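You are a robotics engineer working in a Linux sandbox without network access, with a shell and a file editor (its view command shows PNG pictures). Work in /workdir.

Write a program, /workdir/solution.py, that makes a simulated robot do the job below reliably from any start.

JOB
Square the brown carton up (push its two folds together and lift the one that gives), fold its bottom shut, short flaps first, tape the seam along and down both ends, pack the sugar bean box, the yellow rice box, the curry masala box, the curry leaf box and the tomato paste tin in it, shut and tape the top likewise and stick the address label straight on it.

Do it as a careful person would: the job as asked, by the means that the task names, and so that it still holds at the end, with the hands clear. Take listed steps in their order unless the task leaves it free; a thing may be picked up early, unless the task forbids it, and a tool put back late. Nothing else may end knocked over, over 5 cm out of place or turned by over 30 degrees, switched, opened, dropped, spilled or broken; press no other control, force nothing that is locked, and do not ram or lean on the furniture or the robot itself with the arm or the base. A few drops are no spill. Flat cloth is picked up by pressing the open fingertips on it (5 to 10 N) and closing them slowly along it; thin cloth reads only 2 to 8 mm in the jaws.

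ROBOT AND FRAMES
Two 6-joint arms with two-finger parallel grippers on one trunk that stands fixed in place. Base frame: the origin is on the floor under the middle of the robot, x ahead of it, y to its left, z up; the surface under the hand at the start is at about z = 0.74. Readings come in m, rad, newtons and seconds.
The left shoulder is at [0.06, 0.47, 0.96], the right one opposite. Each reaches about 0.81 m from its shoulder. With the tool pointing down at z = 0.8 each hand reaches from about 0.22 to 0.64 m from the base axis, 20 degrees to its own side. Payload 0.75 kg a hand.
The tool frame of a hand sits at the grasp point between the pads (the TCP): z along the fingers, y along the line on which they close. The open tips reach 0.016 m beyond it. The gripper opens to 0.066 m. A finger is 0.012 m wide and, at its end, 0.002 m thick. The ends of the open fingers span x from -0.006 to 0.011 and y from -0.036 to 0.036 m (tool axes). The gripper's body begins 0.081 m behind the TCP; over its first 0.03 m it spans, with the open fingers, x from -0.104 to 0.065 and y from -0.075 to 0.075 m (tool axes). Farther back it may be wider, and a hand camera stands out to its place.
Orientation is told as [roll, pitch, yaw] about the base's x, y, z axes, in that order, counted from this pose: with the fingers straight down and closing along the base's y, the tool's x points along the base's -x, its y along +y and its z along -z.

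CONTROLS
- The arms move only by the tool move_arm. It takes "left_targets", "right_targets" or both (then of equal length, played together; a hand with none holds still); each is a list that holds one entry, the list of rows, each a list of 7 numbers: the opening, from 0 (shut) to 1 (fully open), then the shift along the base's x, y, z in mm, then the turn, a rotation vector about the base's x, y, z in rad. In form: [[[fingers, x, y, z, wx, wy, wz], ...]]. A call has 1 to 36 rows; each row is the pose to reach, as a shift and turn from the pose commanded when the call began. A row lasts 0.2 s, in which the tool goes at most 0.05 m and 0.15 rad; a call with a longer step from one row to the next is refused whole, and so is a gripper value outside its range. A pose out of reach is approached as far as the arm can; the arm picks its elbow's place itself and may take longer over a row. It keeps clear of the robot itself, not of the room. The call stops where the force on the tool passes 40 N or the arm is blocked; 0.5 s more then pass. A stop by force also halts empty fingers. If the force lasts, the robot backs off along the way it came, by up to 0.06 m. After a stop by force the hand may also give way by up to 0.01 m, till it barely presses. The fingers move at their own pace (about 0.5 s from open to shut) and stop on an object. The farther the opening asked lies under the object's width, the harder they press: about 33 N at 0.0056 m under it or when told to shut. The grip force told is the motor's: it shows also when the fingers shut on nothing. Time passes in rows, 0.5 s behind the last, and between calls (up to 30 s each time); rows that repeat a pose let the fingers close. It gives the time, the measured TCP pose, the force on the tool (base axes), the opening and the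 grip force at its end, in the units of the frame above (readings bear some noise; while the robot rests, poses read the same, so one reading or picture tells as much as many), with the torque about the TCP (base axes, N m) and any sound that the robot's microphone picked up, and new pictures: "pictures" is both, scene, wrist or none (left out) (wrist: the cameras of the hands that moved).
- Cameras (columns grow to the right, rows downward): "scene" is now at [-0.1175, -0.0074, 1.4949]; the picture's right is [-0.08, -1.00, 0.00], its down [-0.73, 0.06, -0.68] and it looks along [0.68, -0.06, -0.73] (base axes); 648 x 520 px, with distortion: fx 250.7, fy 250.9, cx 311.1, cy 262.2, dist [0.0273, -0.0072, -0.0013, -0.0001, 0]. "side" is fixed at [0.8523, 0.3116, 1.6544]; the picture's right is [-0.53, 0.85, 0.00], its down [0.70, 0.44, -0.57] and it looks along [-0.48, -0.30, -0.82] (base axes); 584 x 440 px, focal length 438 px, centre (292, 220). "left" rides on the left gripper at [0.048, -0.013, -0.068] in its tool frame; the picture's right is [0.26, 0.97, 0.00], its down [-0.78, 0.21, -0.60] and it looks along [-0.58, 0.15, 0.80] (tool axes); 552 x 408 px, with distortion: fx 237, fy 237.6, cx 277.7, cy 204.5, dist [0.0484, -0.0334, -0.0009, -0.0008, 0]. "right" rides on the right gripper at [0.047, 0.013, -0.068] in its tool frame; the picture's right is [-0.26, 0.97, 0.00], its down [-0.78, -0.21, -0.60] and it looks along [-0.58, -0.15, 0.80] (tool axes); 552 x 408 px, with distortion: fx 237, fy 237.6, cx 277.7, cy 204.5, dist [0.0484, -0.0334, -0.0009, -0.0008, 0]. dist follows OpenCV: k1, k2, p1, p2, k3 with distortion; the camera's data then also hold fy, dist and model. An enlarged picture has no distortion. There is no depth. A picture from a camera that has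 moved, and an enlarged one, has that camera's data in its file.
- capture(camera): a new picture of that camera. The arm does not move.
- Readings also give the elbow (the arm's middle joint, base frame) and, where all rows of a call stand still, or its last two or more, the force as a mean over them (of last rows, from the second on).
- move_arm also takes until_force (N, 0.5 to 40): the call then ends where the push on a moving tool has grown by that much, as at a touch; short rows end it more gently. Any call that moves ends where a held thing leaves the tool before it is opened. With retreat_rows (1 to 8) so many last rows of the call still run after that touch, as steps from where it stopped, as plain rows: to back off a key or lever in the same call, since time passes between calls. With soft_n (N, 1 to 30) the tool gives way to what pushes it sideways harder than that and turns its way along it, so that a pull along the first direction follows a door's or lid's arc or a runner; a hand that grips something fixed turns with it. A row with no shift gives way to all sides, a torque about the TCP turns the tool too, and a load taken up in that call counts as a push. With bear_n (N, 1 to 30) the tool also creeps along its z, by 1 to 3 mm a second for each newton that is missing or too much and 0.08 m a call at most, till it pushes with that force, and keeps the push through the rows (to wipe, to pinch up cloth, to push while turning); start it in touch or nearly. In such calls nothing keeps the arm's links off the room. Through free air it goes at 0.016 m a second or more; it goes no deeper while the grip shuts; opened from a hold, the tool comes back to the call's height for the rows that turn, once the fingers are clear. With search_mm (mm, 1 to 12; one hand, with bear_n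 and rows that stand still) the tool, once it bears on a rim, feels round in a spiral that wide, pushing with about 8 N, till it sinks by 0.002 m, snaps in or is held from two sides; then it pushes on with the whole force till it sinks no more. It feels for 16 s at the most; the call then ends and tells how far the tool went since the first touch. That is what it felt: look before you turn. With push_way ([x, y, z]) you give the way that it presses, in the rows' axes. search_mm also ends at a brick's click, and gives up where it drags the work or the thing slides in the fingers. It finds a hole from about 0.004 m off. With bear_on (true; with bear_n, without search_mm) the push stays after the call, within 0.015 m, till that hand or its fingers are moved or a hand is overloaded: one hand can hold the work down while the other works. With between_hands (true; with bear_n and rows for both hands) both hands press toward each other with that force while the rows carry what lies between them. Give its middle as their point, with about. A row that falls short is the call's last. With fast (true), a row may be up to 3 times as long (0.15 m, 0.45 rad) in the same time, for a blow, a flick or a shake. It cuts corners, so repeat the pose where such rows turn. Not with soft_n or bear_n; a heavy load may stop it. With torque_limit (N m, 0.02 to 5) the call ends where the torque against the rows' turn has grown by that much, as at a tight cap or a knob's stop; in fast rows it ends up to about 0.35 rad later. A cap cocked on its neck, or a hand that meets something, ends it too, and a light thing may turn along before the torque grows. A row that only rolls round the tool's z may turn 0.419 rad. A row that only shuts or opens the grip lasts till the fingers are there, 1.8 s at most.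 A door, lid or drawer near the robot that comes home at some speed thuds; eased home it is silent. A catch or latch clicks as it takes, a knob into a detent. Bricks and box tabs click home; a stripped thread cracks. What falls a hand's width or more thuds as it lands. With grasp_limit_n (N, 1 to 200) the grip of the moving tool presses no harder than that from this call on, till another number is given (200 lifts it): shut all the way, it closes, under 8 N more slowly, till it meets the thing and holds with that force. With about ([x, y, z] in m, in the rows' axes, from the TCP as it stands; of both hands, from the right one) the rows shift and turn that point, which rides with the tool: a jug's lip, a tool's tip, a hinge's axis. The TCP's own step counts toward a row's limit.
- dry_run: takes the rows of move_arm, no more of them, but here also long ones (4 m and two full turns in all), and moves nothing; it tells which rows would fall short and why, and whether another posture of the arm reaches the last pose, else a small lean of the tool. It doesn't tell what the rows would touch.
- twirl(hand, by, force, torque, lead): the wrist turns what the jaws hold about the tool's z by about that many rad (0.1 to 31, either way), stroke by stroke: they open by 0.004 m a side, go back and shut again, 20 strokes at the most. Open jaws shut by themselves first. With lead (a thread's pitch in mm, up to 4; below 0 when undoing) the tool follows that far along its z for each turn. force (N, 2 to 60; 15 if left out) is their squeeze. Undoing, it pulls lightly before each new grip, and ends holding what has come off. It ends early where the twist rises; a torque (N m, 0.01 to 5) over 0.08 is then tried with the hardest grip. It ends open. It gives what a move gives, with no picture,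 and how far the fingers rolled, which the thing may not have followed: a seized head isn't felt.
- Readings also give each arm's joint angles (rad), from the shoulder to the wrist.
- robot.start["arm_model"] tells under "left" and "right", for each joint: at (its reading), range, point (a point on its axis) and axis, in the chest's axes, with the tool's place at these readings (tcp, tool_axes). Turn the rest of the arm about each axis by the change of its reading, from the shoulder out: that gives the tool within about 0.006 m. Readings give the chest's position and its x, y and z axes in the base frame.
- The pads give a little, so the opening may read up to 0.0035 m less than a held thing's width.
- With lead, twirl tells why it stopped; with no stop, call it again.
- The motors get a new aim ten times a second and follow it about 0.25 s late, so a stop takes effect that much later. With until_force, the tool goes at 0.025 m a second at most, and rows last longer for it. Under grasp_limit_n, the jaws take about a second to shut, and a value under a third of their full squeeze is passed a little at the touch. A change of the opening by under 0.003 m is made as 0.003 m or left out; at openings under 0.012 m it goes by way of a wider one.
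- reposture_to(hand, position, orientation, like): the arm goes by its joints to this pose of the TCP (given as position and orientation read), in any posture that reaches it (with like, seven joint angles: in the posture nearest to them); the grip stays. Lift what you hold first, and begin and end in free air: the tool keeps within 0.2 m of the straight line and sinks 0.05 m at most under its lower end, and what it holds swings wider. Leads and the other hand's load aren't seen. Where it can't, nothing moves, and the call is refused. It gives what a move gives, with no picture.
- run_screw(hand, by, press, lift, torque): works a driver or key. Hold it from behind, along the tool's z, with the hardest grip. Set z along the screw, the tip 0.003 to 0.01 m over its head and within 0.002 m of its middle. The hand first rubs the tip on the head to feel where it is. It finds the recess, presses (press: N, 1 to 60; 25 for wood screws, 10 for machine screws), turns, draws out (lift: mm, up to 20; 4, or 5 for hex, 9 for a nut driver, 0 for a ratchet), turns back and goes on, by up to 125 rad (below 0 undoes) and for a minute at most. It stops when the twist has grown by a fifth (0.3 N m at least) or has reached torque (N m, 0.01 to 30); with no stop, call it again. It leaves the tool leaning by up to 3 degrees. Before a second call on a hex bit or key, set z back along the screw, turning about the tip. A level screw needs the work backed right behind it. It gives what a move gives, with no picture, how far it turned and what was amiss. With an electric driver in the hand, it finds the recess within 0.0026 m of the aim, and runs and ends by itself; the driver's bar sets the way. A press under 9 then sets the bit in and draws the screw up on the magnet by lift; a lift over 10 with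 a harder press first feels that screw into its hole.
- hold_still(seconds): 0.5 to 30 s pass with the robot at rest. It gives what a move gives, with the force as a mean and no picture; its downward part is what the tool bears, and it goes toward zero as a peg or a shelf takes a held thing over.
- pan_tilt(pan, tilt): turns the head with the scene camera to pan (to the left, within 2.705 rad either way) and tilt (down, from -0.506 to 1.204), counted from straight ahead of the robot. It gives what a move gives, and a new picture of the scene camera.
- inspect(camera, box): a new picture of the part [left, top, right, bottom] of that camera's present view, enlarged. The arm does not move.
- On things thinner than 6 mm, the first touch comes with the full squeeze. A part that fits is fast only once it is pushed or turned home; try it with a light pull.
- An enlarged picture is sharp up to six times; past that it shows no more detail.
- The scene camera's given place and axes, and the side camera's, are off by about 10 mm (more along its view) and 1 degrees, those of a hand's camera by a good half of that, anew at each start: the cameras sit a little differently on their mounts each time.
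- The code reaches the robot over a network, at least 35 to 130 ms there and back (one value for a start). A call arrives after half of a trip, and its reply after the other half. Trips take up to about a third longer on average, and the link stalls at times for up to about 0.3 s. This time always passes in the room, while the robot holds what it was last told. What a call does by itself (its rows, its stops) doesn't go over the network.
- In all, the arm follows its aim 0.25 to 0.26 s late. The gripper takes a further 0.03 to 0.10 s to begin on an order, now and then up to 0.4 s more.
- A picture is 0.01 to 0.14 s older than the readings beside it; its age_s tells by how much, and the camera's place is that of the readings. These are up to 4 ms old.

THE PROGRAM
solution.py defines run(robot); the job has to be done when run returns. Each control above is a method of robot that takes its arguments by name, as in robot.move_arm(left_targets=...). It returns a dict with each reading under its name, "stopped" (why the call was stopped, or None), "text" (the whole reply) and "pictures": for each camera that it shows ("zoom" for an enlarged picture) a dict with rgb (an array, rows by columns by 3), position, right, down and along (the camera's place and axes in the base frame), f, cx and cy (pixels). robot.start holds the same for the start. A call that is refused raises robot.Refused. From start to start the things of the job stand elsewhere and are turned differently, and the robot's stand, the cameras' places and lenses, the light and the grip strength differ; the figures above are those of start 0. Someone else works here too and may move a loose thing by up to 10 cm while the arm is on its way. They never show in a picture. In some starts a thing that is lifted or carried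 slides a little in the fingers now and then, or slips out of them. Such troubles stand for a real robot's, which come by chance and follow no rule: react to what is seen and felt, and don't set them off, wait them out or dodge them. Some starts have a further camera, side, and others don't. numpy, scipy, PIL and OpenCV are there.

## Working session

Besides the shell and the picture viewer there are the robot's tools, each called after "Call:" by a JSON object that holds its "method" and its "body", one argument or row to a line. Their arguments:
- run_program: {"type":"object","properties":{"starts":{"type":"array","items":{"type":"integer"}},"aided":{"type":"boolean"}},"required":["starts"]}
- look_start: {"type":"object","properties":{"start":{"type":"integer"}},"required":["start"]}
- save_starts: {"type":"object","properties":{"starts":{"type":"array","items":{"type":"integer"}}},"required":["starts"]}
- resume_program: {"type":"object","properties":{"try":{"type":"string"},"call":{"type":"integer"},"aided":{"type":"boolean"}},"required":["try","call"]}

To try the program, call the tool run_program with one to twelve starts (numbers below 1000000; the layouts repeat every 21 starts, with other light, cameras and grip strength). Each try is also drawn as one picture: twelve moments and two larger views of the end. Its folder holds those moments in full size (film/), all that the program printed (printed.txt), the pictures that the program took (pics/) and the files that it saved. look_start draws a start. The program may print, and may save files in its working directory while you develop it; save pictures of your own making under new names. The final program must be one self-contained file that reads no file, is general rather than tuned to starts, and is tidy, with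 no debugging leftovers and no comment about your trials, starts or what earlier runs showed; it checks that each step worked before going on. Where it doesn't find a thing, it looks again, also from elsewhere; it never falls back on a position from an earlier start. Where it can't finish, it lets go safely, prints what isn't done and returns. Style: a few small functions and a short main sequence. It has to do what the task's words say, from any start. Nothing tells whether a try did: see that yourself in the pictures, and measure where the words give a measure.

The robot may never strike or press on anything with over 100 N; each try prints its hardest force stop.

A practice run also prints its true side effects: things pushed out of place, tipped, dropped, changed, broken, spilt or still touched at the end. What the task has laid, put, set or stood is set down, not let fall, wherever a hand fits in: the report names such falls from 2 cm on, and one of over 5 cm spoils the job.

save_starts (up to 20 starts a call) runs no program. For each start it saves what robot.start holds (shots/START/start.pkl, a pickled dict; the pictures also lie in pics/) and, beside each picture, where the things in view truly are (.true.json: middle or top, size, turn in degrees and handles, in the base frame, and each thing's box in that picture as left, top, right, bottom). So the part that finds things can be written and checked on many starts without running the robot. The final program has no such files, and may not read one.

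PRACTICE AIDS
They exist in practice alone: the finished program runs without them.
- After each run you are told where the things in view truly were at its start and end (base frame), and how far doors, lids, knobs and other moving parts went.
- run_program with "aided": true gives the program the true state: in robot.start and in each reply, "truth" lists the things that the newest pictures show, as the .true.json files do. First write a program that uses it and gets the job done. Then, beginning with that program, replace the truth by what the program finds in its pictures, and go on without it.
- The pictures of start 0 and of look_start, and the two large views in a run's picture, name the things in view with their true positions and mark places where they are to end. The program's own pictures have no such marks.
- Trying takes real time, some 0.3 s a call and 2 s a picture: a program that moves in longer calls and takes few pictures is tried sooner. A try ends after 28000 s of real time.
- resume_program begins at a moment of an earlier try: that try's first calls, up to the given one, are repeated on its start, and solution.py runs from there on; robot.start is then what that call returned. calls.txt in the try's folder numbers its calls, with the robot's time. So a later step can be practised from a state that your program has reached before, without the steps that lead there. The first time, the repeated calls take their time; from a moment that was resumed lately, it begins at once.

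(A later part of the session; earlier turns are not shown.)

```bash
cd /workdir; cat src/d_erect.py
```

```text
# ---------------------------------------------------------------- squaring up

TWIST = 70
WORKING_YAW = np.radians(90 + TWIST)


def nail(arm, at, u, lean=16):
    """The pose that sets the edge of the shut fingertips against a fold of the lying carton."""
    n = np.cross(Z, u)
    return by_tip(at, facing(rot(n, arm.side * lean) @ -Z, n, arm.side * u), 0.011)


def nail_of(p, R):
    return p + R @ vec(0.011, 0, TIP)


def reach_folds(job):
    """Set the fingertips on the table beside the two folds of the flat carton."""
    rig = job.rig
    pose = job.carton = locate_flat(job.eyes)[0]
    u = heading(pose[2])

    def beside(arm, *places):
        return [nail(arm, on_table([vec(arm.side * (0.205 + out), -0.02, up)], pose)[0], u) for out, up in places]

    for arm in rig.arms:
        rig.reach(arm, beside(arm, (-0.03, 0.06), (0, 0)), 0, height=0.95)
    if not still_flat(job.eyes, pose):
        raise Failed('the carton has been moved')
    rig.move({rig.left: beside(rig.left, (-0.03, 0.017), (0.024, 0.017), (0.009, 0.014)),
              rig.right: beside(rig.right, (0.009, 0.06), (0.009, 0.03), (0.009, 0.012))}, speed=0.06)
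    rig.move({arm: beside(arm, (0.009, 0)) for arm in rig.arms}, speed=0.03)
    rig.show('down')  #D


def push_folds(rig, u, push, higher):
    """Press the folds together, each just where its two layers meet: the left hand stands and the right one pushes."""
    left, right = rig.arms
    goal = {left: left.p + 0.0013 * Z + 0.005 * u, right: right.p + (0.0066 + higher) * Z}
    rig.move({arm: [(goal[arm] + 0.002 * Z,), (goal[arm],)] for arm in rig.arms}, speed=0.03)
    rig.settle(*rig.arms, within=0.0007)
    for _ in range(14):
        log(round(left.lag(u), 4), round(right.lag(-u), 4), [float(round(a.p[2] - goal[a][2], 4)) for a in rig.arms], left.force, right.force)  #D
        missing = push - right.lag(-u)
        if missing < 0.001:
            return
        rig.move({left: [(left.aim_p + goal[left] - left.p,)],
                  right: [(right.aim_p - min(missing + 0.001, 0.006) * u + (goal[right] - right.p) * Z,)]}, speed=0.03)
    raise Failed('the fingers slid over the folds')


def raise_fold(rig, u):
    """Lift the right fold and bend the walls past square, so that they spring back to it."""
    left, right = rig.arms
    stop, fold = nail_of(left.aim_p, left.aim_R), nail_of(right.p, right.R)
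    back, push, span = left.lag(u), right.lag(-u), norm(left.p - right.p)

    def slope(degrees):
        return u * np.cos(np.radians(degrees)) + Z * np.sin(np.radians(degrees))

    def pushing(d):
        slide = np.interp(d, (25, 85), (0, 0.05)) * u
        ease = np.interp(d, (15, 40), (0, 1)) * ((0.003 - back) * u + 0.001 * Z) + np.interp(d, (30, 85), (0, 0.02)) * slope(d)
        press = np.interp(d, (15, 40, 70, 85, 135), (push, 0.005, 0.006, 0.009, 0.008))
        corner = WIDTH * (slope(d) - slope(2)) - press * slope(np.interp(d, (0, 60, 85, 135), (0, 30, 75, 120)))
        return {left: nail(left, stop + slide + ease, u, np.interp(d, (15, 85), (16, 33))), right: nail(right, fold + slide + corner, u)}

    def bend(arms, angles, speed=0.06):
        rig.move({arm: [pushing(d)[arm] for d in angles] for arm in arms}, speed=speed, spin=0.4)

    bend(rig.arms, (6, 10, 15, 22), speed=0.02)
    rig.show(f'22: {span - norm(left.p - right.p):.4f}'); rig.snap(); rig.ang()  #D
    if not 0.003 < span - norm(left.p - right.p) < 0.014:
        bend(rig.arms, (12, 4))
        rig.move({arm: [(arm.aim_p + (push + 0.004) * arm.side * u,)] for arm in rig.arms}, speed=0.05)
        raise Failed('the carton did not open')
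    bend(rig.arms, np.linspace(30, 87, 8))
    rig.show('87'); rig.snap(); rig.ang()  #D
    rig.shift(left, 0.08 * Z - 0.09 * u)
    rig.park(left)
    bend([right], np.linspace(94, 135, 6))
    rig.show('135', right); rig.snap(); rig.ang()  #D
    rig.call('hold_still', seconds=12)
    bend([right], np.linspace(128, 100, 4))
    rig.shift(right, 0.06 * Z + 0.03 * u, speed=0.08)
    rig.park(right)


def square_up(job):
    pushes = iter(((0.018, 0), (0.021, 0.0015), (0.021, -0.0015), (0.021, 0), (0.023, 0.001)))

    def attempt():
        reach_folds(job)
        push_folds(job.rig, heading(job.carton[2]), *next(pushes))
        raise_fold(job.rig, heading(job.carton[2]))

    job.rig.retry(attempt, tries=5)
    if abs(job.see(tube, 90, near=job.carton - 0.04 * heading(job.carton[2]))[0] - 90) > 15:
        raise Failed('the carton did not stay square')


def let_go(rig, arm):
    """Open the fingers and draw them up off a flap."""
    rig.go(arm, grip=0.5, hold=2)
    rig.go(arm, arm.aim_p + 0.06 * Z, tool(-Z, arm.aim_R[:, 1]), speed=0.08)
    rig.park(arm)


def stand_up(job):
    """Pinch the short bottom flaps of the lying carton, stand it on its top flaps and turn it to the working place."""
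    rig, (left, right) = job.rig, job.rig.arms
    job.see(tube, 90)
    centre, yaw = vec(*job.carton[:2], TABLE), job.carton[2]
    u, n = heading(yaw), heading(yaw + np.pi / 2)
    stand = vec(np.clip(centre[0] - 0.07, 0.285, 0.345), SPOT[1] + 0.02, TABLE)

    def carried(arm, share, clear, twist=0):
        Q = rot(Z, (-90 - np.degrees(yaw)) * share + twist) @ rot(u, -90 * share)
        middle = centre + (stand - centre) * share + (SPOT - stand) * twist / TWIST
        up = clear + 0.136 * np.sin(share * np.pi / 2) + 0.0885 * np.cos(share * np.pi / 2)
        return middle + up * Z + Q @ (arm.side * u * (LENGTH + CARD) / 2 - 0.114 * n + height * Z), Q @ R

    for pitch, height in ((33, 0.035), (26, 0.035), (20, 0.03), (14, 0.025), (8, 0.02)):
        R = facing(rot(u, -pitch) @ n, u)
        steps = [(0, 0)] + [(share, 0.055 - 0.04 * share) for share in np.linspace(0, 1, 7)] + [(1, 0)]
        way = {arm: [(carried(arm, 0, 0)[0] - 0.06 * R[:, 2], R)] + [carried(arm, *step) for step in steps] for arm in rig.arms}
        twist = [carried(left, 1, 0, degrees) for degrees in np.linspace(0, TWIST, 10)]
        if min(left.posture(way[left] + twist)[1], right.posture(way[right])[1]) > 0.1:
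            break
    log('pitch', pitch, round(left.posture(way[left] + twist)[1], 2), round(right.posture(way[right])[1], 2))  #D
    rig.reach(left, way[left] + twist, 0.6)
    rig.reach(right, way[right], 0.6)
    rig.pinch({arm: way[arm][1:2] for arm in rig.arms}, CARD)
    rig.move({arm: way[arm][2:] for arm in rig.arms}, speed=0.1, spin=0.5)
    rig.show('stood')  #D
    let_go(rig, right)
    rig.move({left: twist}, speed=0.1, spin=0.5)
    let_go(rig, left)
    job.carton = vec(*SPOT[:2], WORKING_YAW)


# ---------------------------------------------------------------- folding

RIMS = {upturned: 0.186, closing: 0.1025}


class Flap:
    """A flap of the standing carton: a point of its hinge, the outward way, and the tool's axes for each of its angles."""

    def __init__(self, hinge, out, axes, rest=0):
        self.hinge, self.out, self.axes, self.rest = hinge, out, axes, rest

    def pose(self, degrees, off=0.005):
        c, s, r = *heading(np.radians(degrees))[:2], np.interp(degrees, (55, 100), (0.07, 0.045))
        return by_tip(self.hinge + r * (c * Z - s * self.out) + off * (c * self.out + s * Z), self.axes(degrees), 0)

    def arc(self, first, last, count):
        return [self.pose(degrees) for degrees in np.linspace(first, last, count)]


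def fold(rig, flaps, angle, seconds=0):
    """Fold flaps in, each with the shut fingers of one hand, and hold them."""
    ways = {arm: [flap.pose(flap.rest, 0.03)] + flap.arc(flap.rest, angle, 12) for arm, flap in flaps.items()}
    for arm, way in ways.items():
        rig.reach(arm, way, 0, height=flaps[arm].hinge[2] + 0.13)
    rig.move(ways, speed=0.08)
    rig.snap(); rig.ang('held'); rig.show('', *flaps)  #D
    if seconds:
        rig.call('hold_still', seconds=seconds)


def release(rig, flaps, angle):
    rig.move({arm: flap.arc(angle, 30, 6) + [(flap.pose(0)[0] + 0.04 * Z,)] for arm, flap in flaps.items()}, speed=0.1)


def far_flap(box, across=0.0):
    def axes(angle):
        lean = np.interp(angle, (0, 45, 90), (0.2, 0.33, 0.25)) * box.m - np.interp(angle, (0, 15, 45), (0.35, 0.3, 0)) * box.w
        return facing(-Z - lean, box.w, -box.m)

    return Flap(box.at(-LENGTH / 2, across, -0.004), -box.m, axes)


def long_flap(box, arm, along=0.0, rest=0):
    out = -arm.side * box.w
    return Flap(box.at(along) + WIDTH / 2 * out, out, lambda _: facing(-Z - 0.8 * out, box.m, out), rest)


def fold_short(job):
    """Bend both short bottom flaps far in, so that they spring back to level."""
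    rig = job.rig
    job.see(upturned, (0, 0), (70, 0))
    box = Box(job.carton, RIMS[upturned])
    near = Flap(box.at(LENGTH / 2, 0, -0.004), box.m,
                lambda angle: facing(-Z - np.interp(angle, (60, 130), (0.5, 0.1)) * box.m, box.w, box.m))
    flaps = {rig.left: near, rig.right: far_flap(box)}
    fold(rig, flaps, 162, 8)
    release(rig, flaps, 162)
    rig.park()
    if job.see(upturned, (95, 0), (45, 0))[0] < 75:
        raise Failed('the short flaps sprang back')


def hold_shut(rig, box):
    """Press both long flaps down near the near end, with one open finger of the left hand on each."""
    p, R = by_tip(box.at(0.08), facing(-Z - 0.3 * box.m, box.w, box.m), 0)
    rig.reach(rig.left, [(p + 0.08 * Z, R), (p, R)], 1.0, height=p[2] + 0.09)
    rig.go(rig.left, p - 0.014 * Z, speed=0.05)
    rig.show('hold', rig.left)  #D
    if not 0.008 < rig.left.lag(-Z) < 0.024:
        raise Failed('the long flaps did not come to lie flat')


def fold_long(job, shape):
    """Crease both long flaps down over the short ones, and hold them shut."""
    rig = job.rig
    job.see(shape, (95, 0), (95, 55))
    flaps = {arm: long_flap(Box(job.carton, RIMS[shape]), arm) for arm in rig.arms}
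    fold(rig, flaps, 93, 8)
    release(rig, flaps, 93)
    rig.park()
    if job.see(shape, (95, 55), (95, 15))[1] < 35:
        raise Failed('the long flaps sprang back')
    hold_shut(rig, Box(job.carton, RIMS[shape]))


def fold_top(job):
    """Shut the packed carton. The goods leave only the far flap room to be bent far in, so one hand always holds."""
    rig, (left, right) = job.rig, job.rig.arms
    splay = job.see(opened, (-35, -35))[::-1]
    box = Box(job.carton, RIMS[closing])
    far = far_flap(box, 0.015)
    near = Flap(box.at(LENGTH / 2, 0.028, -0.004), box.m,
                lambda angle: facing(-Z - np.interp(angle, (40, 90), (0.5, 0.2)) * box.m - 0.18 * box.w, box.m, -box.w))
    flaps = {arm: long_flap(box, arm, -0.02, rest) for arm, rest in zip(rig.arms, splay)}
    fold(rig, {left: near, right: far}, 95)
    rig.shift(left, -0.024 * Z, speed=0.04)
    rig.move({right: far.arc(105, 162, 6)}, speed=0.08)
    rig.snap(); rig.ang('far'); rig.show()  #D
    rig.call('hold_still', seconds=8)
    release(rig, {right: far}, 162)
    fold(rig, {right: flaps[right]}, 93)
    rig.shift(right, -0.014 * Z, speed=0.04)
    rig.snap(); rig.ang('right'); rig.show()  #D
    rig.shift(left, 0.12 * Z, speed=0.1)
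    fold(rig, {left: flaps[left]}, 96, 8)
    release(rig, {left: flaps[left]}, 96)
    hold_shut(rig, box)
    rig.snap(); rig.ang('shut')  #D
    rig.shift(right, 0.08 * Z - 0.06 * box.w, speed=0.1)
    rig.park(right)
```

```bash
cd /workdir; cat src/e_tape.py src/f_turn.py
```

```text
# ---------------------------------------------------------------- taping

ROLLER = vec(0.232, -0.036, 0.003)
GUN_WIDTH = 0.022
CARRY = vec(0.2, -0.45, 2.3, 0, 0.5, -2.6)
ON_FAR_WALL = ((-0.016, -0.046, 3), (0.014, -0.046, 3), (0.014, -0.012, 3), (0.011, 0.001, 5), (0.013, 0.007, 8),
               (0.03, -0.003, 10), (0.08, -0.006, 10))
ON_SEAM = ((0.16, -0.006, 15), (0.23, -0.006, 25))
ROUND_EDGE = ((0.255, -0.004, 25), (0.27, -0.004, 30), (0.274, -0.008, 45), (0.266, -0.016, 58), (0.248, -0.016, 58))
ON_NEAR_WALL = ((0.229, -0.018, 58), (0.229, -0.035, 58), (0.229, -0.058, 57))
CUTTING = ((0.23, -0.058, 50), (0.231, -0.058, 44), (0.234, -0.058, 38), (0.238, -0.058, 32), (0.29, -0.045, 35), (0.31, 0.03, 50))


class Held:
    """A thing in a hand, with its origin and axes in the tool's."""

    def tool_pose(self, origin, axes):
        R = axes @ self.axes.T
        return origin - R @ self.origin, R


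class Gun(Held):
    """The tape gun, for the right hand. Its axes: along the handle, towards the roll, and up as it lies."""

    def __init__(self, rig, eyes):
        self.rig, self.eyes, self.arm = rig, eyes, rig.right
        self.pose = self.home = None
        self.seek()

    def seek(self):
        """Find the gun; its home is where someone else last put it."""
        pose = self.eyes.seek('tape gun', find_gun, 0.3, [vec(0.42, -0.36, TABLE)], PLACES)
        if self.home is None or moved(self.pose, pose, 0.05) > 0.025:
            self.home = pose
        self.pose = pose

    @staticmethod
    def roomy(pose):
        """The pose, moved ahead if the leaning hand would have no room between the gun and the robot's stand."""
        return pose + (0.335 - pose[0]) * heading(pose[2]) if pose[0] < 0.32 else pose

    def slide(self, goal):
        """Pinch the handle from above and slide the gun along the table."""
        if moved(self.pose, goal, 0) > 0.01:
            start, end = ((vec(*pose[:2], TABLE + GUN_LEVEL), about_z(pose[2]) @ DOWN) for pose in (self.pose, goal))
            self.rig.reach(self.arm, [(start[0] + 0.06 * Z, start[1]), start, end], 0.8, height=1.0)
            self.rig.pinch({self.arm: [start]}, GUN_WIDTH)
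            self.rig.go(self.arm, *end, speed=0.04)
            let_go(self.rig, self.arm)
            self.pose = goal
            self.seek()
            self.rig.thing('gun')  #D

    def upright(self, box, along, up, lean):
        """The tool pose for a place of the roller, counted from the far end of the seam, and a lean of the handle."""
        axes = rot(box.w, -lean) @ np.column_stack([-Z, -box.m, -box.w])
        return self.tool_pose(box.at(along - 0.122, 0, up + 0.0025) - axes @ ROLLER, axes)

    def lying(self, pose):
        """The hand's pose on the lying gun, and a posture above it from which the wrist can turn the gun upright."""
        origin, axes = vec(*pose[:2], TABLE + GUN_LEVEL), about_z(pose[2])
        for tilt in (0, 3, -3, 6, -6, 9, -9, 12, -12):
            p, R = self.tool_pose(origin, rot(axes[:, 0], tilt) @ axes)
            q, margin = self.arm.posture([(p + 0.05 * Z, R), (p, R)], lambda q: q[3] + q[5] < 0)
            if margin > 0.07:
                return p, R, q
        raise Failed('the tape gun is out of reach')

    def take(self):
        """Grip the handle leaning, so that it comes to rest against the palm."""
        rig, arm = self.rig, self.arm
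        self.seek()
        self.slide(self.roomy(self.pose))
        self.axes = tool(rot(Y, -44) @ -Z, -Y).T
        self.origin = self.axes @ vec(-0.04, 0, 0.006)
        p, R, q = self.lying(self.pose)
        rig.go(arm, grip=0.8)
        rig.assume(arm, CARRY)
        rig.assume(arm, q)
        rig.go(arm, p, R, speed=0.08, free=True)
        seen, support = track_gun(self.eyes.scene(vec(*self.pose[:2], TABLE) + 0.06 * heading(self.pose[2]), 0.2), self.pose)
        log('gun at hand', self.pose, seen, round(support, 2)); rig.thing('gun')  #D
        if support < 0.3 or moved(self.pose, seen, 0.05) > 0.015:
            raise Failed('the tape gun has been moved')
        rig.pinch({arm: [(p, R)]}, GUN_WIDTH)
        arm.load = (4.0, self.origin + self.axes @ vec(0.11, 0.005, 0))
        rig.shift(arm, 0.05 * Z, speed=0.06)
        rig.sweep(arm, CARRY)
        self.origin, self.axes = rot(Y, -5) @ self.origin, rot(Y, -5) @ self.axes
        if not arm.holds(GUN_WIDTH):
            raise Failed('the tape gun slipped')

    def measure(self):
        """See how the gun has settled in the fingers; gives how much of its outline was found."""
        arm = self.arm

        def held(x):
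            return turn(x[3:]) @ self.origin + x[:3], turn(x[3:]) @ self.axes

        def shape(x):
            origin, axes = held(x)
            return [arm.p + (origin + part @ axes.T) @ arm.R.T for part in GUN_RED]

        view = self.eyes.scene(np.concatenate(shape(np.zeros(6))).mean(0), 0.2)
        x, support = fit([view], [view.colour(*RED, value=0.15)], shape, np.zeros(6), vec(0.004, 0.002, 0.004, 0.01, 0.1, 0.01),
                         (0.025, 0.012, 0.006, 0.004))
        dbg_gun(self, view, shape(x), held(x), x, support)  #D
        self.origin, self.axes = held(x)
        return support

    def put_back(self):
        rig, arm, place = self.rig, self.arm, self.roomy(self.home)
        p, R, q = self.lying(place)
        rig.sweep(arm, CARRY)
        rig.sweep(arm, q)
        rig.go(arm, p + 0.012 * Z, speed=0.06, free=True)
        rig.settle(arm)
        rig.go(arm, p - 0.003 * Z, speed=0.03)
        arm.load, self.pose = NO_LOAD, place
        rig.go(arm, p)
        rig.snap(); rig.thing('gun'); rig.show('down', arm)  #D
        rig.go(arm, grip=0.8, hold=2)
        rig.shift(arm, 0.06 * Z, speed=0.08)
        rig.park(arm)
        self.seek()
        self.slide(self.home)


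def roll(gun, box, points):
    """Take the roller through points; gives the sounds heard on the way."""
    rig = gun.rig
    rig.sounds = ''
    for point in points:
        rig.move({gun.arm: [gun.upright(box, *point)]}, speed=0.04, spin=0.4, hold=1)
        dbg_roll(gun, box, point)  #D
    return rig.sounds


def start_tape(rig, box, gun):
    """Roll the tape up the far wall and onto the seam, while the left hand holds the flaps."""
    p, R = gun.upright(box, -0.04, -0.046, 3)
    rig.sweep(gun.arm, joints_for(gun.arm.side, vec(p[0] - 0.05, p[1] - 0.17, max(p[2] + 0.04, 1.08)), R))
    gun.measure()
    rig.go(gun.arm, *gun.upright(box, -0.04, -0.046, 3), speed=0.1, free=True)
    rig.settle(gun.arm)
    if gun.measure() < 0.3:
        raise Failed('the tape gun does not sit right in the hand')
    heard = roll(gun, box, ON_FAR_WALL)
    if 'rip' not in heard or 'snap' in heard:
        raise Failed('the tape did not take hold')


def finish_tape(rig, box, gun):
    """Roll the tape along the seam and down the near wall and cut it; the left hand makes way and pins the carton."""
    left = rig.left
    pin, R = by_tip(box.at(-0.03, 0.058, 0.0025), facing(-Z - 0.4 * box.w - 0.1 * box.m, box.m, box.w), 0)
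    rig.shift(left, 0.05 * Z, speed=0.06)
    rig.shift(left, 0.2 * box.w + 0.04 * Z)
    rig.glide(left, pin + 0.06 * Z + 0.17 * box.w + 0.08 * box.m, R)
    heard = roll(gun, box, ON_SEAM)
    rig.go(left, pin + 0.03 * Z, free=True)
    rig.go(left, pin - 0.016 * Z, speed=0.05)
    heard += roll(gun, box, ROUND_EDGE)
    roll(gun, box, ON_NEAR_WALL + CUTTING)
    if 'rip' not in heard or 'snap' in heard:
        raise Failed('the tape tore')


def leave_seam(rig, box, gun):
    """Lift both hands off the carton and bring the gun round to its side."""
    left, right = rig.arms
    roller = right.aim_p + right.aim_R @ (gun.origin + gun.axes @ ROLLER)
    rise = np.clip(box.top[2] + 0.09 - roller[2], 0, 0.09)
    rig.move({left: [(left.aim_p + 0.06 * Z,)], right: [(right.aim_p + rise * Z,)]}, speed=0.08)
    rig.park(left)
    rig.go(right, vec(0.36, -0.28, 1.17), gun.upright(box, 0, 0, 3)[1])


def tape_shows(view, box, end):
    """Whether the wall at one end of the seam (1 near, -1 far) has the tape's stronger colour well down."""
    def saturation(down, *across):
        points = [box.at(end * (LENGTH + CARD) / 2, side * a, -down) for a in across for side in (1, -1)]
        return np.median(sample(view.saturation, view.project(vec(*points))))

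    log('tape', end, [round(float(saturation(d, 0.004, 0.012) - saturation(d, 0.05, 0.06)), 2) for d in (0.005, 0.015, 0.025, 0.035, 0.045, 0.055, 0.065)]); dbg_wall(view, box, end)  #D
    return all(saturation(down, 0.004, 0.012) > saturation(down, 0.05, 0.06) + 0.06 for down in (0.015, 0.03))


def check_tape(job, shape):
    if job.see(shape, (90, 90), (90, 55))[1] < 75:
        raise Failed('the tape does not hold the flaps')
    box = Box(job.carton, RIMS[shape])
    dbg_tape(job, shape)  #D
    far = job.eyes.glance(job.rig.right, box.at(-LENGTH / 2, 0, -0.025), 0.2, 0.6 * box.m + 0.3 * box.w - 0.8 * Z)
    if not tape_shows(job.eyes.scene(box.top, 0.2), box, 1) & tape_shows(far, box, -1):
        raise Failed('the tape does not run down both ends')


def tape_shut(job, shape):
    """Tape the seam that faces up."""
    rig, gun = job.rig, job.gun
    if rig.parked(rig.left):
        fold_long(job, shape)
    box = Box(job.carton, RIMS[shape])
    rig.retry(gun.take, rig.right)
    try:
        start_tape(rig, box, gun)
        finish_tape(rig, box, gun)
    finally:
        with contextlib.suppress(Failed):
            leave_seam(rig, box, gun)
        if rig.right.holds(GUN_WIDTH):
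            gun.put_back()
    check_tape(job, shape)


# ---------------------------------------------------------------- turning over

END_POSE = vec(0.405, -0.035, np.radians(170))
PACKING_POSE = vec(0.39, -0.034, WORKING_YAW)


def tip_on_end(job):
    """Hold the upturned carton between the fingertips by its long walls and roll it onto its far end."""
    rig = job.rig
    job.see(upturned, (90, 90))
    box, press = Box(job.carton, 0), 0.0

    def holding(arm, degrees, clear, gap=0.0):
        t, (x, y, yaw) = np.radians(degrees), box.pose + (END_POSE - box.pose) * degrees / 90
        Q = about_z(yaw - box.pose[2]) @ rot(box.w, degrees)
        middle = vec(x, y, TABLE + clear + 0.136 * np.cos(t) + 0.1235 * np.sin(t))
        tip = middle + Q @ (0.03 * box.m + 0.015 * Z - arm.side * (WIDTH / 2 + CARD + gap - press) * box.w)
        return by_tip(tip, Q @ facing(arm.side * box.w, box.m))

    def carry(*steps, **options):
        """Move both hands; gives how hard they then squeeze."""
        rig.move({arm: [holding(arm, *step) for step in steps] for arm in rig.arms}, **options)
        log('squeeze', round(press, 4), [round(float(arm.lag(arm.side * box.w)), 4) for arm in rig.arms], rig.left.force, rig.right.force)  #D
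        return np.mean([arm.lag(arm.side * box.w) for arm in rig.arms])

    steps = [(0, 0.01)] + [(degrees, 0.012) for degrees in range(10, 91, 10)] + [(90, 0)]
    for arm in rig.arms:
        rig.reach(arm, [holding(arm, *step) for step in [(0, 0.03, 0.03), (0, 0)] + steps], 1.0, height=1.02)
    carry((0, 0, 0.012), speed=0.05, free=True)
    rig.settle(*rig.arms)
    while (squeeze := carry((0, 0), speed=0.03)) < 0.008:
        press += min(0.0095 - squeeze, 0.006)
        if press > 0.025:
            raise Failed('the carton is not between the hands')
    for part in (steps[:4], steps[4:7], steps[7:]):
        press += np.clip(0.009 - carry(*part, speed=0.1, spin=0.5), -0.002, 0.003)
        rig.snap(); rig.ang()  #D
    carry((90, 0, press + 0.025), (90, 0.1, press + 0.04), speed=0.08)
    rig.park()
    job.carton = END_POSE


def set_upright(job):
    """Pinch the long top flaps of the carton that stands on end, roll it onto its bottom and bend those flaps outwards."""
    rig = job.rig
    job.see(on_end)
    box = Box(job.carton, 0)

    def holding(arm, degrees, clear, splay):
        t, (x, y, yaw) = np.radians(degrees), box.pose + (PACKING_POSE - box.pose) * degrees / 90
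        Q, out = about_z(yaw - box.pose[2]) @ rot(box.w, degrees), rot(Z, arm.side * splay)
        middle = vec(x, y, TABLE + clear + 0.1235 * np.cos(t) + 0.055 * np.sin(t))
        hinge = 0.0512 * box.m - arm.side * (WIDTH + CARD) / 2 * box.w + 0.028 * Z
        return middle + Q @ (hinge + out @ (0.063 * box.m)), Q @ out @ facing(-box.m - 0.22 * Z, box.w)

    def carry(steps, speed=0.08):
        rig.move({arm: [holding(arm, *step) for step in steps] for arm in rig.arms}, speed=speed, spin=0.5)
        rig.snap(); rig.ang(); rig.show()  #D

    rolling = [(degrees, 0.01, min(8 + degrees / 3, 28)) for degrees in range(0, 91, 15)] + [(90, 0, 28)]
    splaying = [(90, 0, splay) for splay in np.linspace(37, 65, 4)]
    for arm in rig.arms:
        p, R = holding(arm, 0, 0, 0)
        rig.reach(arm, [(p - 0.05 * R[:, 2], R), (p, R)] + [holding(arm, *step) for step in rolling + splaying], 0.6)
    rig.pinch({arm: [holding(arm, 0, 0, 0)] for arm in rig.arms}, CARD)
    carry(rolling, speed=0.1)
    carry(splaying)
    rig.call('hold_still', seconds=8)
    carry([(90, 0, 50), (90, 0, 35)])
    rig.move({arm: [(None, None, 0.5)] * 3 + [(arm.aim_p - 0.06 * arm.aim_R[:, 2],)] for arm in rig.arms}, speed=0.08)
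    rig.park()
    job.carton = PACKING_POSE
```

```bash
cd /workdir; cat src/g_pack.py src/h_label.py src/i_main.py
```

```text
# ---------------------------------------------------------------- packing

HAND = np.concatenate([lattice((-0.035, 0.035), (-0.075, 0.075), (-0.105, -0.07)),
                       lattice((-0.104, -0.04), (-0.022, 0.022), (-0.13, -0.081)),
                       lattice((0.035, 0.065), (-0.025, 0.025), (-0.1, -0.06)),
                       lattice((-0.035, 0.035), (-0.035, 0.035), (-0.22, -0.11), step=0.03)])
FEEDER = [block((-0.036, 0.085), (-0.06, 0.06), (0, 0.075)), block((-0.057, 0), (-0.038, 0.038), (0.073, 0.077))]
GUN = [block((-0.066, 0.245), (-0.05, 0.012), (0, 0.055)), block((0.069, 0.179), (0, 0.082), (0, 0.055))]
WORKING_PLACE = solid((0.33, 0.25, 0.1), vec(0.354, -0.024, WORKING_YAW))
FLOOR = 0.0075
SLOTS = {SUGAR: (0.058, -0.005, 0, 0), RICE: (-0.012, -0.008, 0, 0.011), MASALA: (0.06, -0.003, 0.042, 0),
         LEAF: (-0.01, 0.026, 0.042, 0.014), TIN: (-0.012, -0.046, 0.042, 0.016)}


def hand_points(opening):
    """Points that fill the hand, in its tool axes."""
    fingers = [block((-0.001 - 0.4 * d, 0.005, 0.011 + 0.2 * d), (opening / 2, opening / 2 + 0.003 + 0.4 * d), (TIP - d,))
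               for d in np.arange(0, 0.08, 0.007)]
    return np.concatenate([HAND] + [finger * [1, side, 1] for finger in fingers for side in (1, -1)])


def filling(thing, pose):
    """Points that fill a thing on the table."""
    length, width, height = thing.size
    if thing.round:
        return drum(*pose[:2], width / 2, TABLE + np.linspace(0, height, 4))
    return on_table([lattice((-length / 2, length / 2), (-width / 2, width / 2), (0, height))], pose)[0]


def clearance(points, solids):
    """Least distance of points from blocks; below zero inside one."""
    edges = solids[:, [4, 2, 1]] - solids[:, :1]
    size = np.linalg.norm(edges, axis=2)
    out = np.abs((points - solids.mean(1)[:, None]) @ (edges / size[..., None]).transpose(0, 2, 1)) - size[:, None] / 2
    return (np.linalg.norm(np.maximum(out, 0), axis=2) + np.minimum(out.max(2), 0)).min()


def free_way(arm, options, solids, opening, first):
    """(room, poses) of a way down to one of the options: (cost, position, axes, held points in the tool's axes)."""
    hand = hand_points(opening)
    slopes = [0 * X] + [s * heading(a) for s in (0.15, 0.4) for a in np.arange(8) * np.pi / 4]

    def room_at(p, R, points):
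        return clearance(p + points @ R.T, solids) if arm.margin(joints_for(arm.side, p, R)) > 0.07 else -1

    ranked = sorted(((min(room_at(p, R, hand), 0.01), cost, p, R, held) for cost, p, R, held in options), key=lambda o: o[1] - o[0])
    best = (-0.02, -1, None)
    for room, cost, p, R, held in ranked[:20]:
        start, points = p - first * R[:, 2], np.r_[hand, held]
        inward = np.cross(arm.outward(p), Z)
        for lean, slope in itertools.product((0, 12, 24), slopes):
            way, least = [], room
            for t in np.linspace(0, 1, 13)[1:]:
                if least - cost > best[0] + 0.0005:
                    way.append((start + t * (0.975 - start[2]) * (Z + slope), rot(inward, lean * t) @ R))
                    least = min(least, room_at(*way[-1], points))
            if least - cost > best[0] + 0.0005:
                best = (least - cost, least, [way[-1], (start, R), (p, R)])
    return best[1:]


def leaning(yaw, tilt, roll):
    """Tool axes closing across a heading, leant by tilt towards the heading and rolled about it."""
    a = heading(yaw)
    return rot(a, roll) @ tool(-Z - np.tan(np.radians(tilt)) * a, np.cross(a, Z))


def plan_grasp(rig, thing, pose, solids):
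    """(room, way down, arm) for the better hand."""
    options, points = [], filling(thing, pose)
    for yaw, tilt, roll, off in itertools.product(pose[2] + np.radians(range(0, 360, 30 if thing.round else 180)), (10, 2, 18, 26),
                                                  range(-24, 25, 6), (0,) if thing.round else (0, 0.012, -0.012)):
        level = max(0.45 * thing.size[2], 0.004 + 0.036 * np.sin(np.radians(abs(roll))))
        p, R = by_tip(vec(*pose[:2], TABLE + level) + off * heading(yaw), leaning(yaw, tilt, roll))
        options.append((0.0001 * abs(tilt - 10) + 0.00001 * roll ** 2 + 0.2 * abs(off), p, R, (points - p) @ R))
    return max(((*free_way(arm, options, solids, JAWS, 0.55 * thing.size[2] + 0.011), arm) for arm in rig.arms), key=lambda plan: plan[0])


def plan_drop(arm, thing, held, slot, box, solids):
    """(room, way down) to set a held thing crosswise on a point in the carton."""
    options = []
    for way, tilt, roll, off in itertools.product((1, -1), (-4, 3, 10, 17), range(-20, 21, 4), (0, 0.005, -0.005, 0.01, -0.01)):
        R = leaning(box.pose[2] + way * np.pi / 2, tilt, roll)
        points = held @ R.T
        p = slot + off * box.w - vec(*points.mean(0)[:2], points[:, 2].min())
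        options.append((0.3 * (np.ptp(points[:, 2]) - thing.size[2]) + 0.3 * abs(off), p, R, held))
    return free_way(arm, options, solids, min(thing.size[1] + 0.01, JAWS), 0)


class Bench:
    """What lies on the table besides the carton, and the moves that carry the goods."""

    def __init__(self, rig, eyes, gun):
        self.rig, self.eyes, self.gun = rig, eyes, gun
        self.goods, self.label = {}, vec(0.58, 0.28, 0)
        self.seek_label()
        for thing in GOODS:
            self.seek(thing)

    def seek_label(self):
        self.label = self.eyes.seek(LABEL.name, find_label, 0.25, [vec(*self.label[:2], TABLE + FEEDER_TOP)], PLACES)

    def seek(self, thing):
        last = [vec(*self.goods[thing][:2], TABLE)] if thing in self.goods else []
        self.goods[thing] = self.eyes.seek(thing.name, lambda view, at: thing.find(view, at, 0.2), 0.2, last, PLACES)
        return self.goods[thing]

    def solids(self, parts, without):
        return np.array([*parts, STAND, *on_table(FEEDER, self.label), *on_table(GUN, self.gun.pose),
                         *(solid(thing.size, pose) for thing, pose in self.goods.items() if thing is not without)])

    def pick(self, thing, parts):
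        """Take a thing off the table; gives the arm, the way it took, and the thing's points in the tool's axes."""
        rig, pose = self.rig, self.seek(thing)
        room, way, arm = plan_grasp(rig, thing, pose, self.solids(parts, thing))
        log(thing.name, pose, arm.name, round(room, 4))  #D
        if room < 0.001:
            raise Failed(f'there is no room to grip the {thing.name}')
        rig.go(arm, grip=1.0, grasp_limit_n=200)
        rig.sweep(arm, joints_for(arm.side, *way[0]))
        rig.go(arm, *way[1], speed=0.1, free=True)
        view = self.eyes.hand(arm)
        seen = thing.track(view, pose)
        rig.keep(view, 'hand', pose=pose, name=thing.name); log('  seen', seen, round(thing.dbg, 2)); rig.thing(thing.name)  #D
        if seen is None or moved(pose, seen, 0.06) > 0.012:
            rig.go(arm, *way[0])
            raise Failed(f'the {thing.name} was not where it had been seen')
        spin = about_z(seen[2] - pose[2])
        way = [(vec(*seen[:2], 0) + spin @ (p - vec(*pose[:2], 0)), spin @ R) for p, R in way]
        rig.go(arm, *way[1], speed=0.05)
        rig.settle(arm)
        rig.go(arm, *way[2], speed=0.05)
        rig.show('down', arm)  #D
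        if arm.lag(-Z) < 0.007:
            rig.go(arm, grip=0, hold=5, grasp_limit_n=12)
        held = (filling(thing, seen) - arm.p) @ arm.R
        if not arm.holds(thing.size[1]):
            rig.move({arm: [(None, None, 1.0)] * 3 + way[1::-1]}, grasp_limit_n=200)
            raise Failed(f'the {thing.name} was not gripped')
        rig.move({arm: way[1::-1]}, speed=0.1)
        dbg_held(rig, arm, thing, held)  #D
        return arm, way, held

    def lay(self, arm, thing, way, slide=0 * X):
        """Set the held thing down by a way, after sliding it along just above its place."""
        rig, (p, R) = self.rig, way[-1]
        rig.sweep(arm, joints_for(arm.side, *way[0]))
        dbg_held(rig, arm, thing)  #D
        if not arm.holds(thing.size[1]):
            raise Failed(f'the {thing.name} slipped')
        rig.go(arm, p + 0.007 * Z, R, speed=0.08, free=True)
        rig.settle(arm)
        rig.move({arm: [(p + slide + 0.005 * Z,), (p + slide - 0.001 * Z,)]}, speed=0.03)
        rig.show('set', arm); dbg_held(rig, arm, thing)  #D
        if not arm.holds(thing.size[1]) or arm.lag(-Z) > 0.02:
            raise Failed(f'the {thing.name} did not get to its place')
        rig.go(arm, grip=min((thing.size[1] + 0.009) / JAWS, 1), hold=3, grasp_limit_n=200)
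        rig.move({arm: [(p + slide + 0.03 * Z,), way[0]]}, speed=0.08)
        rig.park(arm)

    def set_aside(self, thing, parts):
        """Move a thing from the working place to free room on the table."""
        arm, way, held = self.pick(thing, parts)
        pose, (p, R), solids = self.goods[thing], way[-1], self.solids([*parts, WORKING_PLACE], thing)
        points = p + np.r_[hand_points(JAWS), held] @ R.T
        shifts = [vec(x - pose[0], -arm.side * y - pose[1], 0) for x in np.arange(0.32, 0.6, 0.02) for y in np.arange(0.2, 0.48, 0.02)]
        shift = max((d for d in shifts if all(arm.margin(joints_for(arm.side, p + d + up * Z, R)) > 0.1 for up in (0, 0.2))),
                    key=lambda d: min(clearance(points + d, solids), 0.03) - 0.02 * norm(d), default=0 * X)
        self.lay(arm, thing, [(p + shift + 0.2 * Z, R), (p + shift, R)])
        self.goods[thing] = pose + shift


def take_stock(job):
    """Measure the robot against the carton, find the things and clear the working place."""
    rig, eyes = job.rig, job.eyes
    rig.park()
    calibrate(rig, eyes)
    job.gun = Gun(rig, eyes)
    bench = job.bench = Bench(rig, eyes, job.gun)
    for thing in GOODS:
        if clearance(filling(thing, bench.goods[thing]), WORKING_PLACE[None]) < 0:
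            rig.retry(lambda: bench.set_aside(thing, flat(locate_flat(eyes)[0])), tries=4)


def put_in(job, thing):
    bench, (along, across, up, slide) = job.bench, SLOTS[thing]
    job.see(opened, (-35, -35))
    box, parts = Box(job.carton, FLOOR), opened(job.carton)
    arm, way_back, held = bench.pick(thing, parts)
    room, way = plan_drop(arm, thing, held, box.at(along, across, up), box, np.array(parts))
    log('drop', round(room, 4))  #D
    try:
        if room < -0.003:
            raise Failed(f'there is no room to put the {thing.name} in')
        bench.lay(arm, thing, way, slide * box.m)
    except Failed:
        if arm.holds(thing.size[1]):
            job.rig.shift(arm, max(way_back[0][0][2] - arm.p[2], 0) * Z, speed=0.08)
            bench.lay(arm, thing, way_back)
        raise
    del bench.goods[thing]


def pack(job):
    for thing in GOODS:
        job.rig.retry(lambda: put_in(job, thing), tries=5)
    dbg_packed(job)  #D


# ---------------------------------------------------------------- the label

THIRD = 0.038
LID = 0.0025
LABEL_ACROSS = 0.041


class Label(Held):
    """The address label, pinched by its free end. Its axes start there: along it, to its left, and up."""

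    def __init__(self, arm, skew, flip, slope):
        self.arm, self.slope = arm, slope
        self.axes = tool(heading(np.radians(skew)), flip * Z).T
        self.origin = vec(0.005, 0, TIP) - self.axes @ vec(0.015 - 0.00005 * abs(skew), -0.0003 * skew, 0)
        self.pitch = rot(np.cross(Z, heading(np.radians(skew))), 13)

    def taking(self, pose):
        """The way of the hand to the label on its feeder, and the pose to which it lifts it."""
        axes = about_z(pose[2])
        p, R = self.tool_pose(vec(*pose[:2], TABLE + FEEDER_TOP + 0.006) - 1.5 * THIRD * axes[:, 0], axes @ self.pitch)
        back = 0.03 * unit(R[:, 2] * [1, 1, 0])
        return [(p - back + 0.14 * Z, R), (p - back, R), (p, R), (p + 0.14 * Z, R)]

    def laying(self, box, hang, up=0.0):
        """The tool pose while the label's other end rests on the carton and its loose part slopes by so many degrees."""
        axes = rot(box.w, self.slope) @ np.column_stack([-box.m, box.w, Z])
        fold = box.at(-1.5 * THIRD, LABEL_ACROSS, LID + 0.001 + up) + 2 * THIRD * rot(box.w, hang) @ box.m
        return self.tool_pose(fold - THIRD * axes[:, 0], axes)

    def measure(self, view):
        """See how the label hangs in the fingers; gives how much of its outline was found."""
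        arm = self.arm

        def held(x):
            return self.origin + self.axes @ vec(x[0], x[1], 0), self.axes @ about_z(x[2])

        def shape(x):
            origin, axes = held(x)
            at, axes, parts = arm.p + arm.R @ origin, arm.R @ axes, []
            for bend in x[3:]:
                axes = axes @ about_y(bend)
                parts.append(at + block((0, THIRD), (-0.038, 0.038), (0,)) @ axes.T)
                at = at + THIRD * axes[:, 0]
            return parts

        x, support = fit([view], [LABEL.mask(view, arm.p)], shape, vec(0, 0, 0, 0, 0.22, 0.06),
                         vec(0.005, 0.008, 0.15, 0.05, 0.1, 0.05), (0.025, 0.012, 0.006, 0.004))
        draw(view, 'lab', shape(x)); log('label', (x[:2] * 1000).round(1), np.degrees(x[2:]).round(1), round(support, 2))  #D
        self.origin, self.axes = held(x)
        return support


def plan_label(arm, pose, box):
    """The pinch that has the most room, both at the feeder and on the carton."""
    solids = np.array([STAND, block((0, 1), (-1, 1), (0.6, TABLE)), *on_table(FEEDER[:1], pose), solid((0.247, 0.177, 0.105), box.pose)])

    def merit(skew, flip, slope):
        label = Label(arm, skew, flip, slope)
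        ways = label.taking(pose), [label.laying(box, hang) for hang in (45, 0)]
        room = [clearance(p + hand_points(opening) @ R.T, solids) for way, opening in zip(ways, (0.026, 0)) for p, R in way]
        margin = min(arm.posture(way)[1] for way in ways)
        DBG[skew, flip, slope] = (np.round(room, 3), round(margin, 2))  #D
        return min(*room[:4], 0.008) + min(*room[4:], 0.008) + 0.2 * min(margin, 0.12) - 0.00003 * (abs(skew) + slope)

    best = max(itertools.product(range(30, -91, -15), (1, -1), (30, 38, 46)), key=lambda choice: merit(*choice))
    log(best, DBG[best])  #D
    return Label(arm, *best)


def pressing(box, along, across, up):
    return by_tip(box.at(along, LABEL_ACROSS + across, LID + up), facing(0.27 * box.w - Z, box.m, -box.w))


def pat(rig, box, along):
    """Press one half of the label down with both fingertips of the right hand, and stay on it."""
    way = [pressing(box, along, across, up) for across in (0.025, -0.025, 0) for up in (0.014, -0.005, -0.005, 0.014)]
    rig.move({rig.right: way[:-1]}, speed=0.04)
    rig.show('pat', rig.right); rig.snap(); rig.thing('label')  #D


def fetch_label(job, box):
    """Take the label off its feeder and hold it over its place, with the right hand looking on."""
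    rig, (left, right) = job.rig, job.rig.arms
    job.bench.seek_label()
    label = plan_label(left, job.bench.label, box)
    way = label.taking(job.bench.label)
    rig.reach(left, way, 0.4, height=0.95)
    rig.go(left, *way[1], speed=0.1, free=True)
    rig.go(left, *way[2], speed=0.04, free=True)
    rig.settle(left)
    rig.go(left, grip=0, hold=4)
    rig.show('shut', left)  #D
    rig.go(left, *way[3], speed=0.06)
    rig.sweep(left, left.posture([label.laying(box, 45, 0.08), label.laying(box, 0)])[0])
    rig.go(left, *label.laying(box, 45, 0.03), speed=0.08, free=True)
    rig.settle(left)
    rig.reach(right, [pressing(box, -0.03, -0.05, 0.14), pressing(box, -0.024, 0.025, 0)], 0.62, height=1.0)
    if label.measure(job.eyes.hand(right)) < 0.5:
        raise Failed('the label is not in the fingers')
    rig.thing('label')  #D
    return label


def stick_label(job):
    """Lay the label beside the seam and along it, and pat it down."""
    rig, (left, right) = job.rig, job.rig.arms
    job.see(closing, (90, 90))
    box = Box(job.carton, RIMS[closing])
    label = rig.retry(lambda: fetch_label(job, box))
    rig.go(left, *label.laying(box, 45, 0.012), speed=0.04, free=True)
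    rig.settle(left)
    rig.move({left: [label.laying(box, hang) for hang in (45, 35, 25, 15, 7, 0)]}, speed=0.03)
    rig.show('laid', left); rig.snap(); rig.thing('label')  #D
    rig.go(right, *pressing(box, -0.024, 0.025, 0.025), speed=0.1, free=True)
    pat(rig, box, -0.024)
    rig.go(left, grip=0.2, hold=2)
    back = -0.04 * unit(left.aim_R[:, 2] * [1, 1, 0])
    rig.shift(left, back, speed=0.02)
    rig.shift(left, 0.1 * Z + back / 2, speed=0.08)
    rig.park(left)
    rig.shift(right, 0.025 * Z, speed=0.04)
    pat(rig, box, 0.024)
    rig.shift(right, 0.1 * Z, speed=0.08)
    rig.park(right)
    job.see(closing, (90, 90))
    box = Box(job.carton, RIMS[closing])
    place = box.at(0, LABEL_ACROSS, LID)
    pose = LABEL.find(job.eyes.scene(place, 0.2), place, 0.05, place[2] - TABLE)
    dbg_label(job, box, pose)  #D
    if pose is None or abs(wrap(pose[2] - box.pose[2], np.pi)) > np.radians(10):
        raise Failed('the label does not lie straight on the carton')


# ---------------------------------------------------------------- the job

STEPS = (('finding the things', take_stock, 2),
         ('squaring the carton up', square_up, 1),
         ('standing it up', stand_up, 3),
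         ('folding the short bottom flaps', fold_short, 3),
         ('shutting and taping the bottom', lambda job: tape_shut(job, upturned), 3),
         ('tipping the carton on end', tip_on_end, 3),
         ('setting it upright', set_upright, 3),
         ('packing the goods', pack, 1),
         ('shutting the top', fold_top, 2),
         ('taping the top', lambda job: tape_shut(job, closing), 3),
         ('sticking the label on', stick_label, 1))


def run(robot):
    job = Job(robot)
    for done, (_, step, tries) in enumerate(STEPS):
        try:
            job.rig.retry(lambda: step(job), tries=tries)
        except Failed as trouble:
            with contextlib.suppress(Failed, robot.Refused):
                job.rig.withdraw()
            print(f'Stopped: {trouble}. Not done:', ', '.join(name for name, _, _ in STEPS[done:]))
            return
    print('The carton is packed, taped and labelled.')
```

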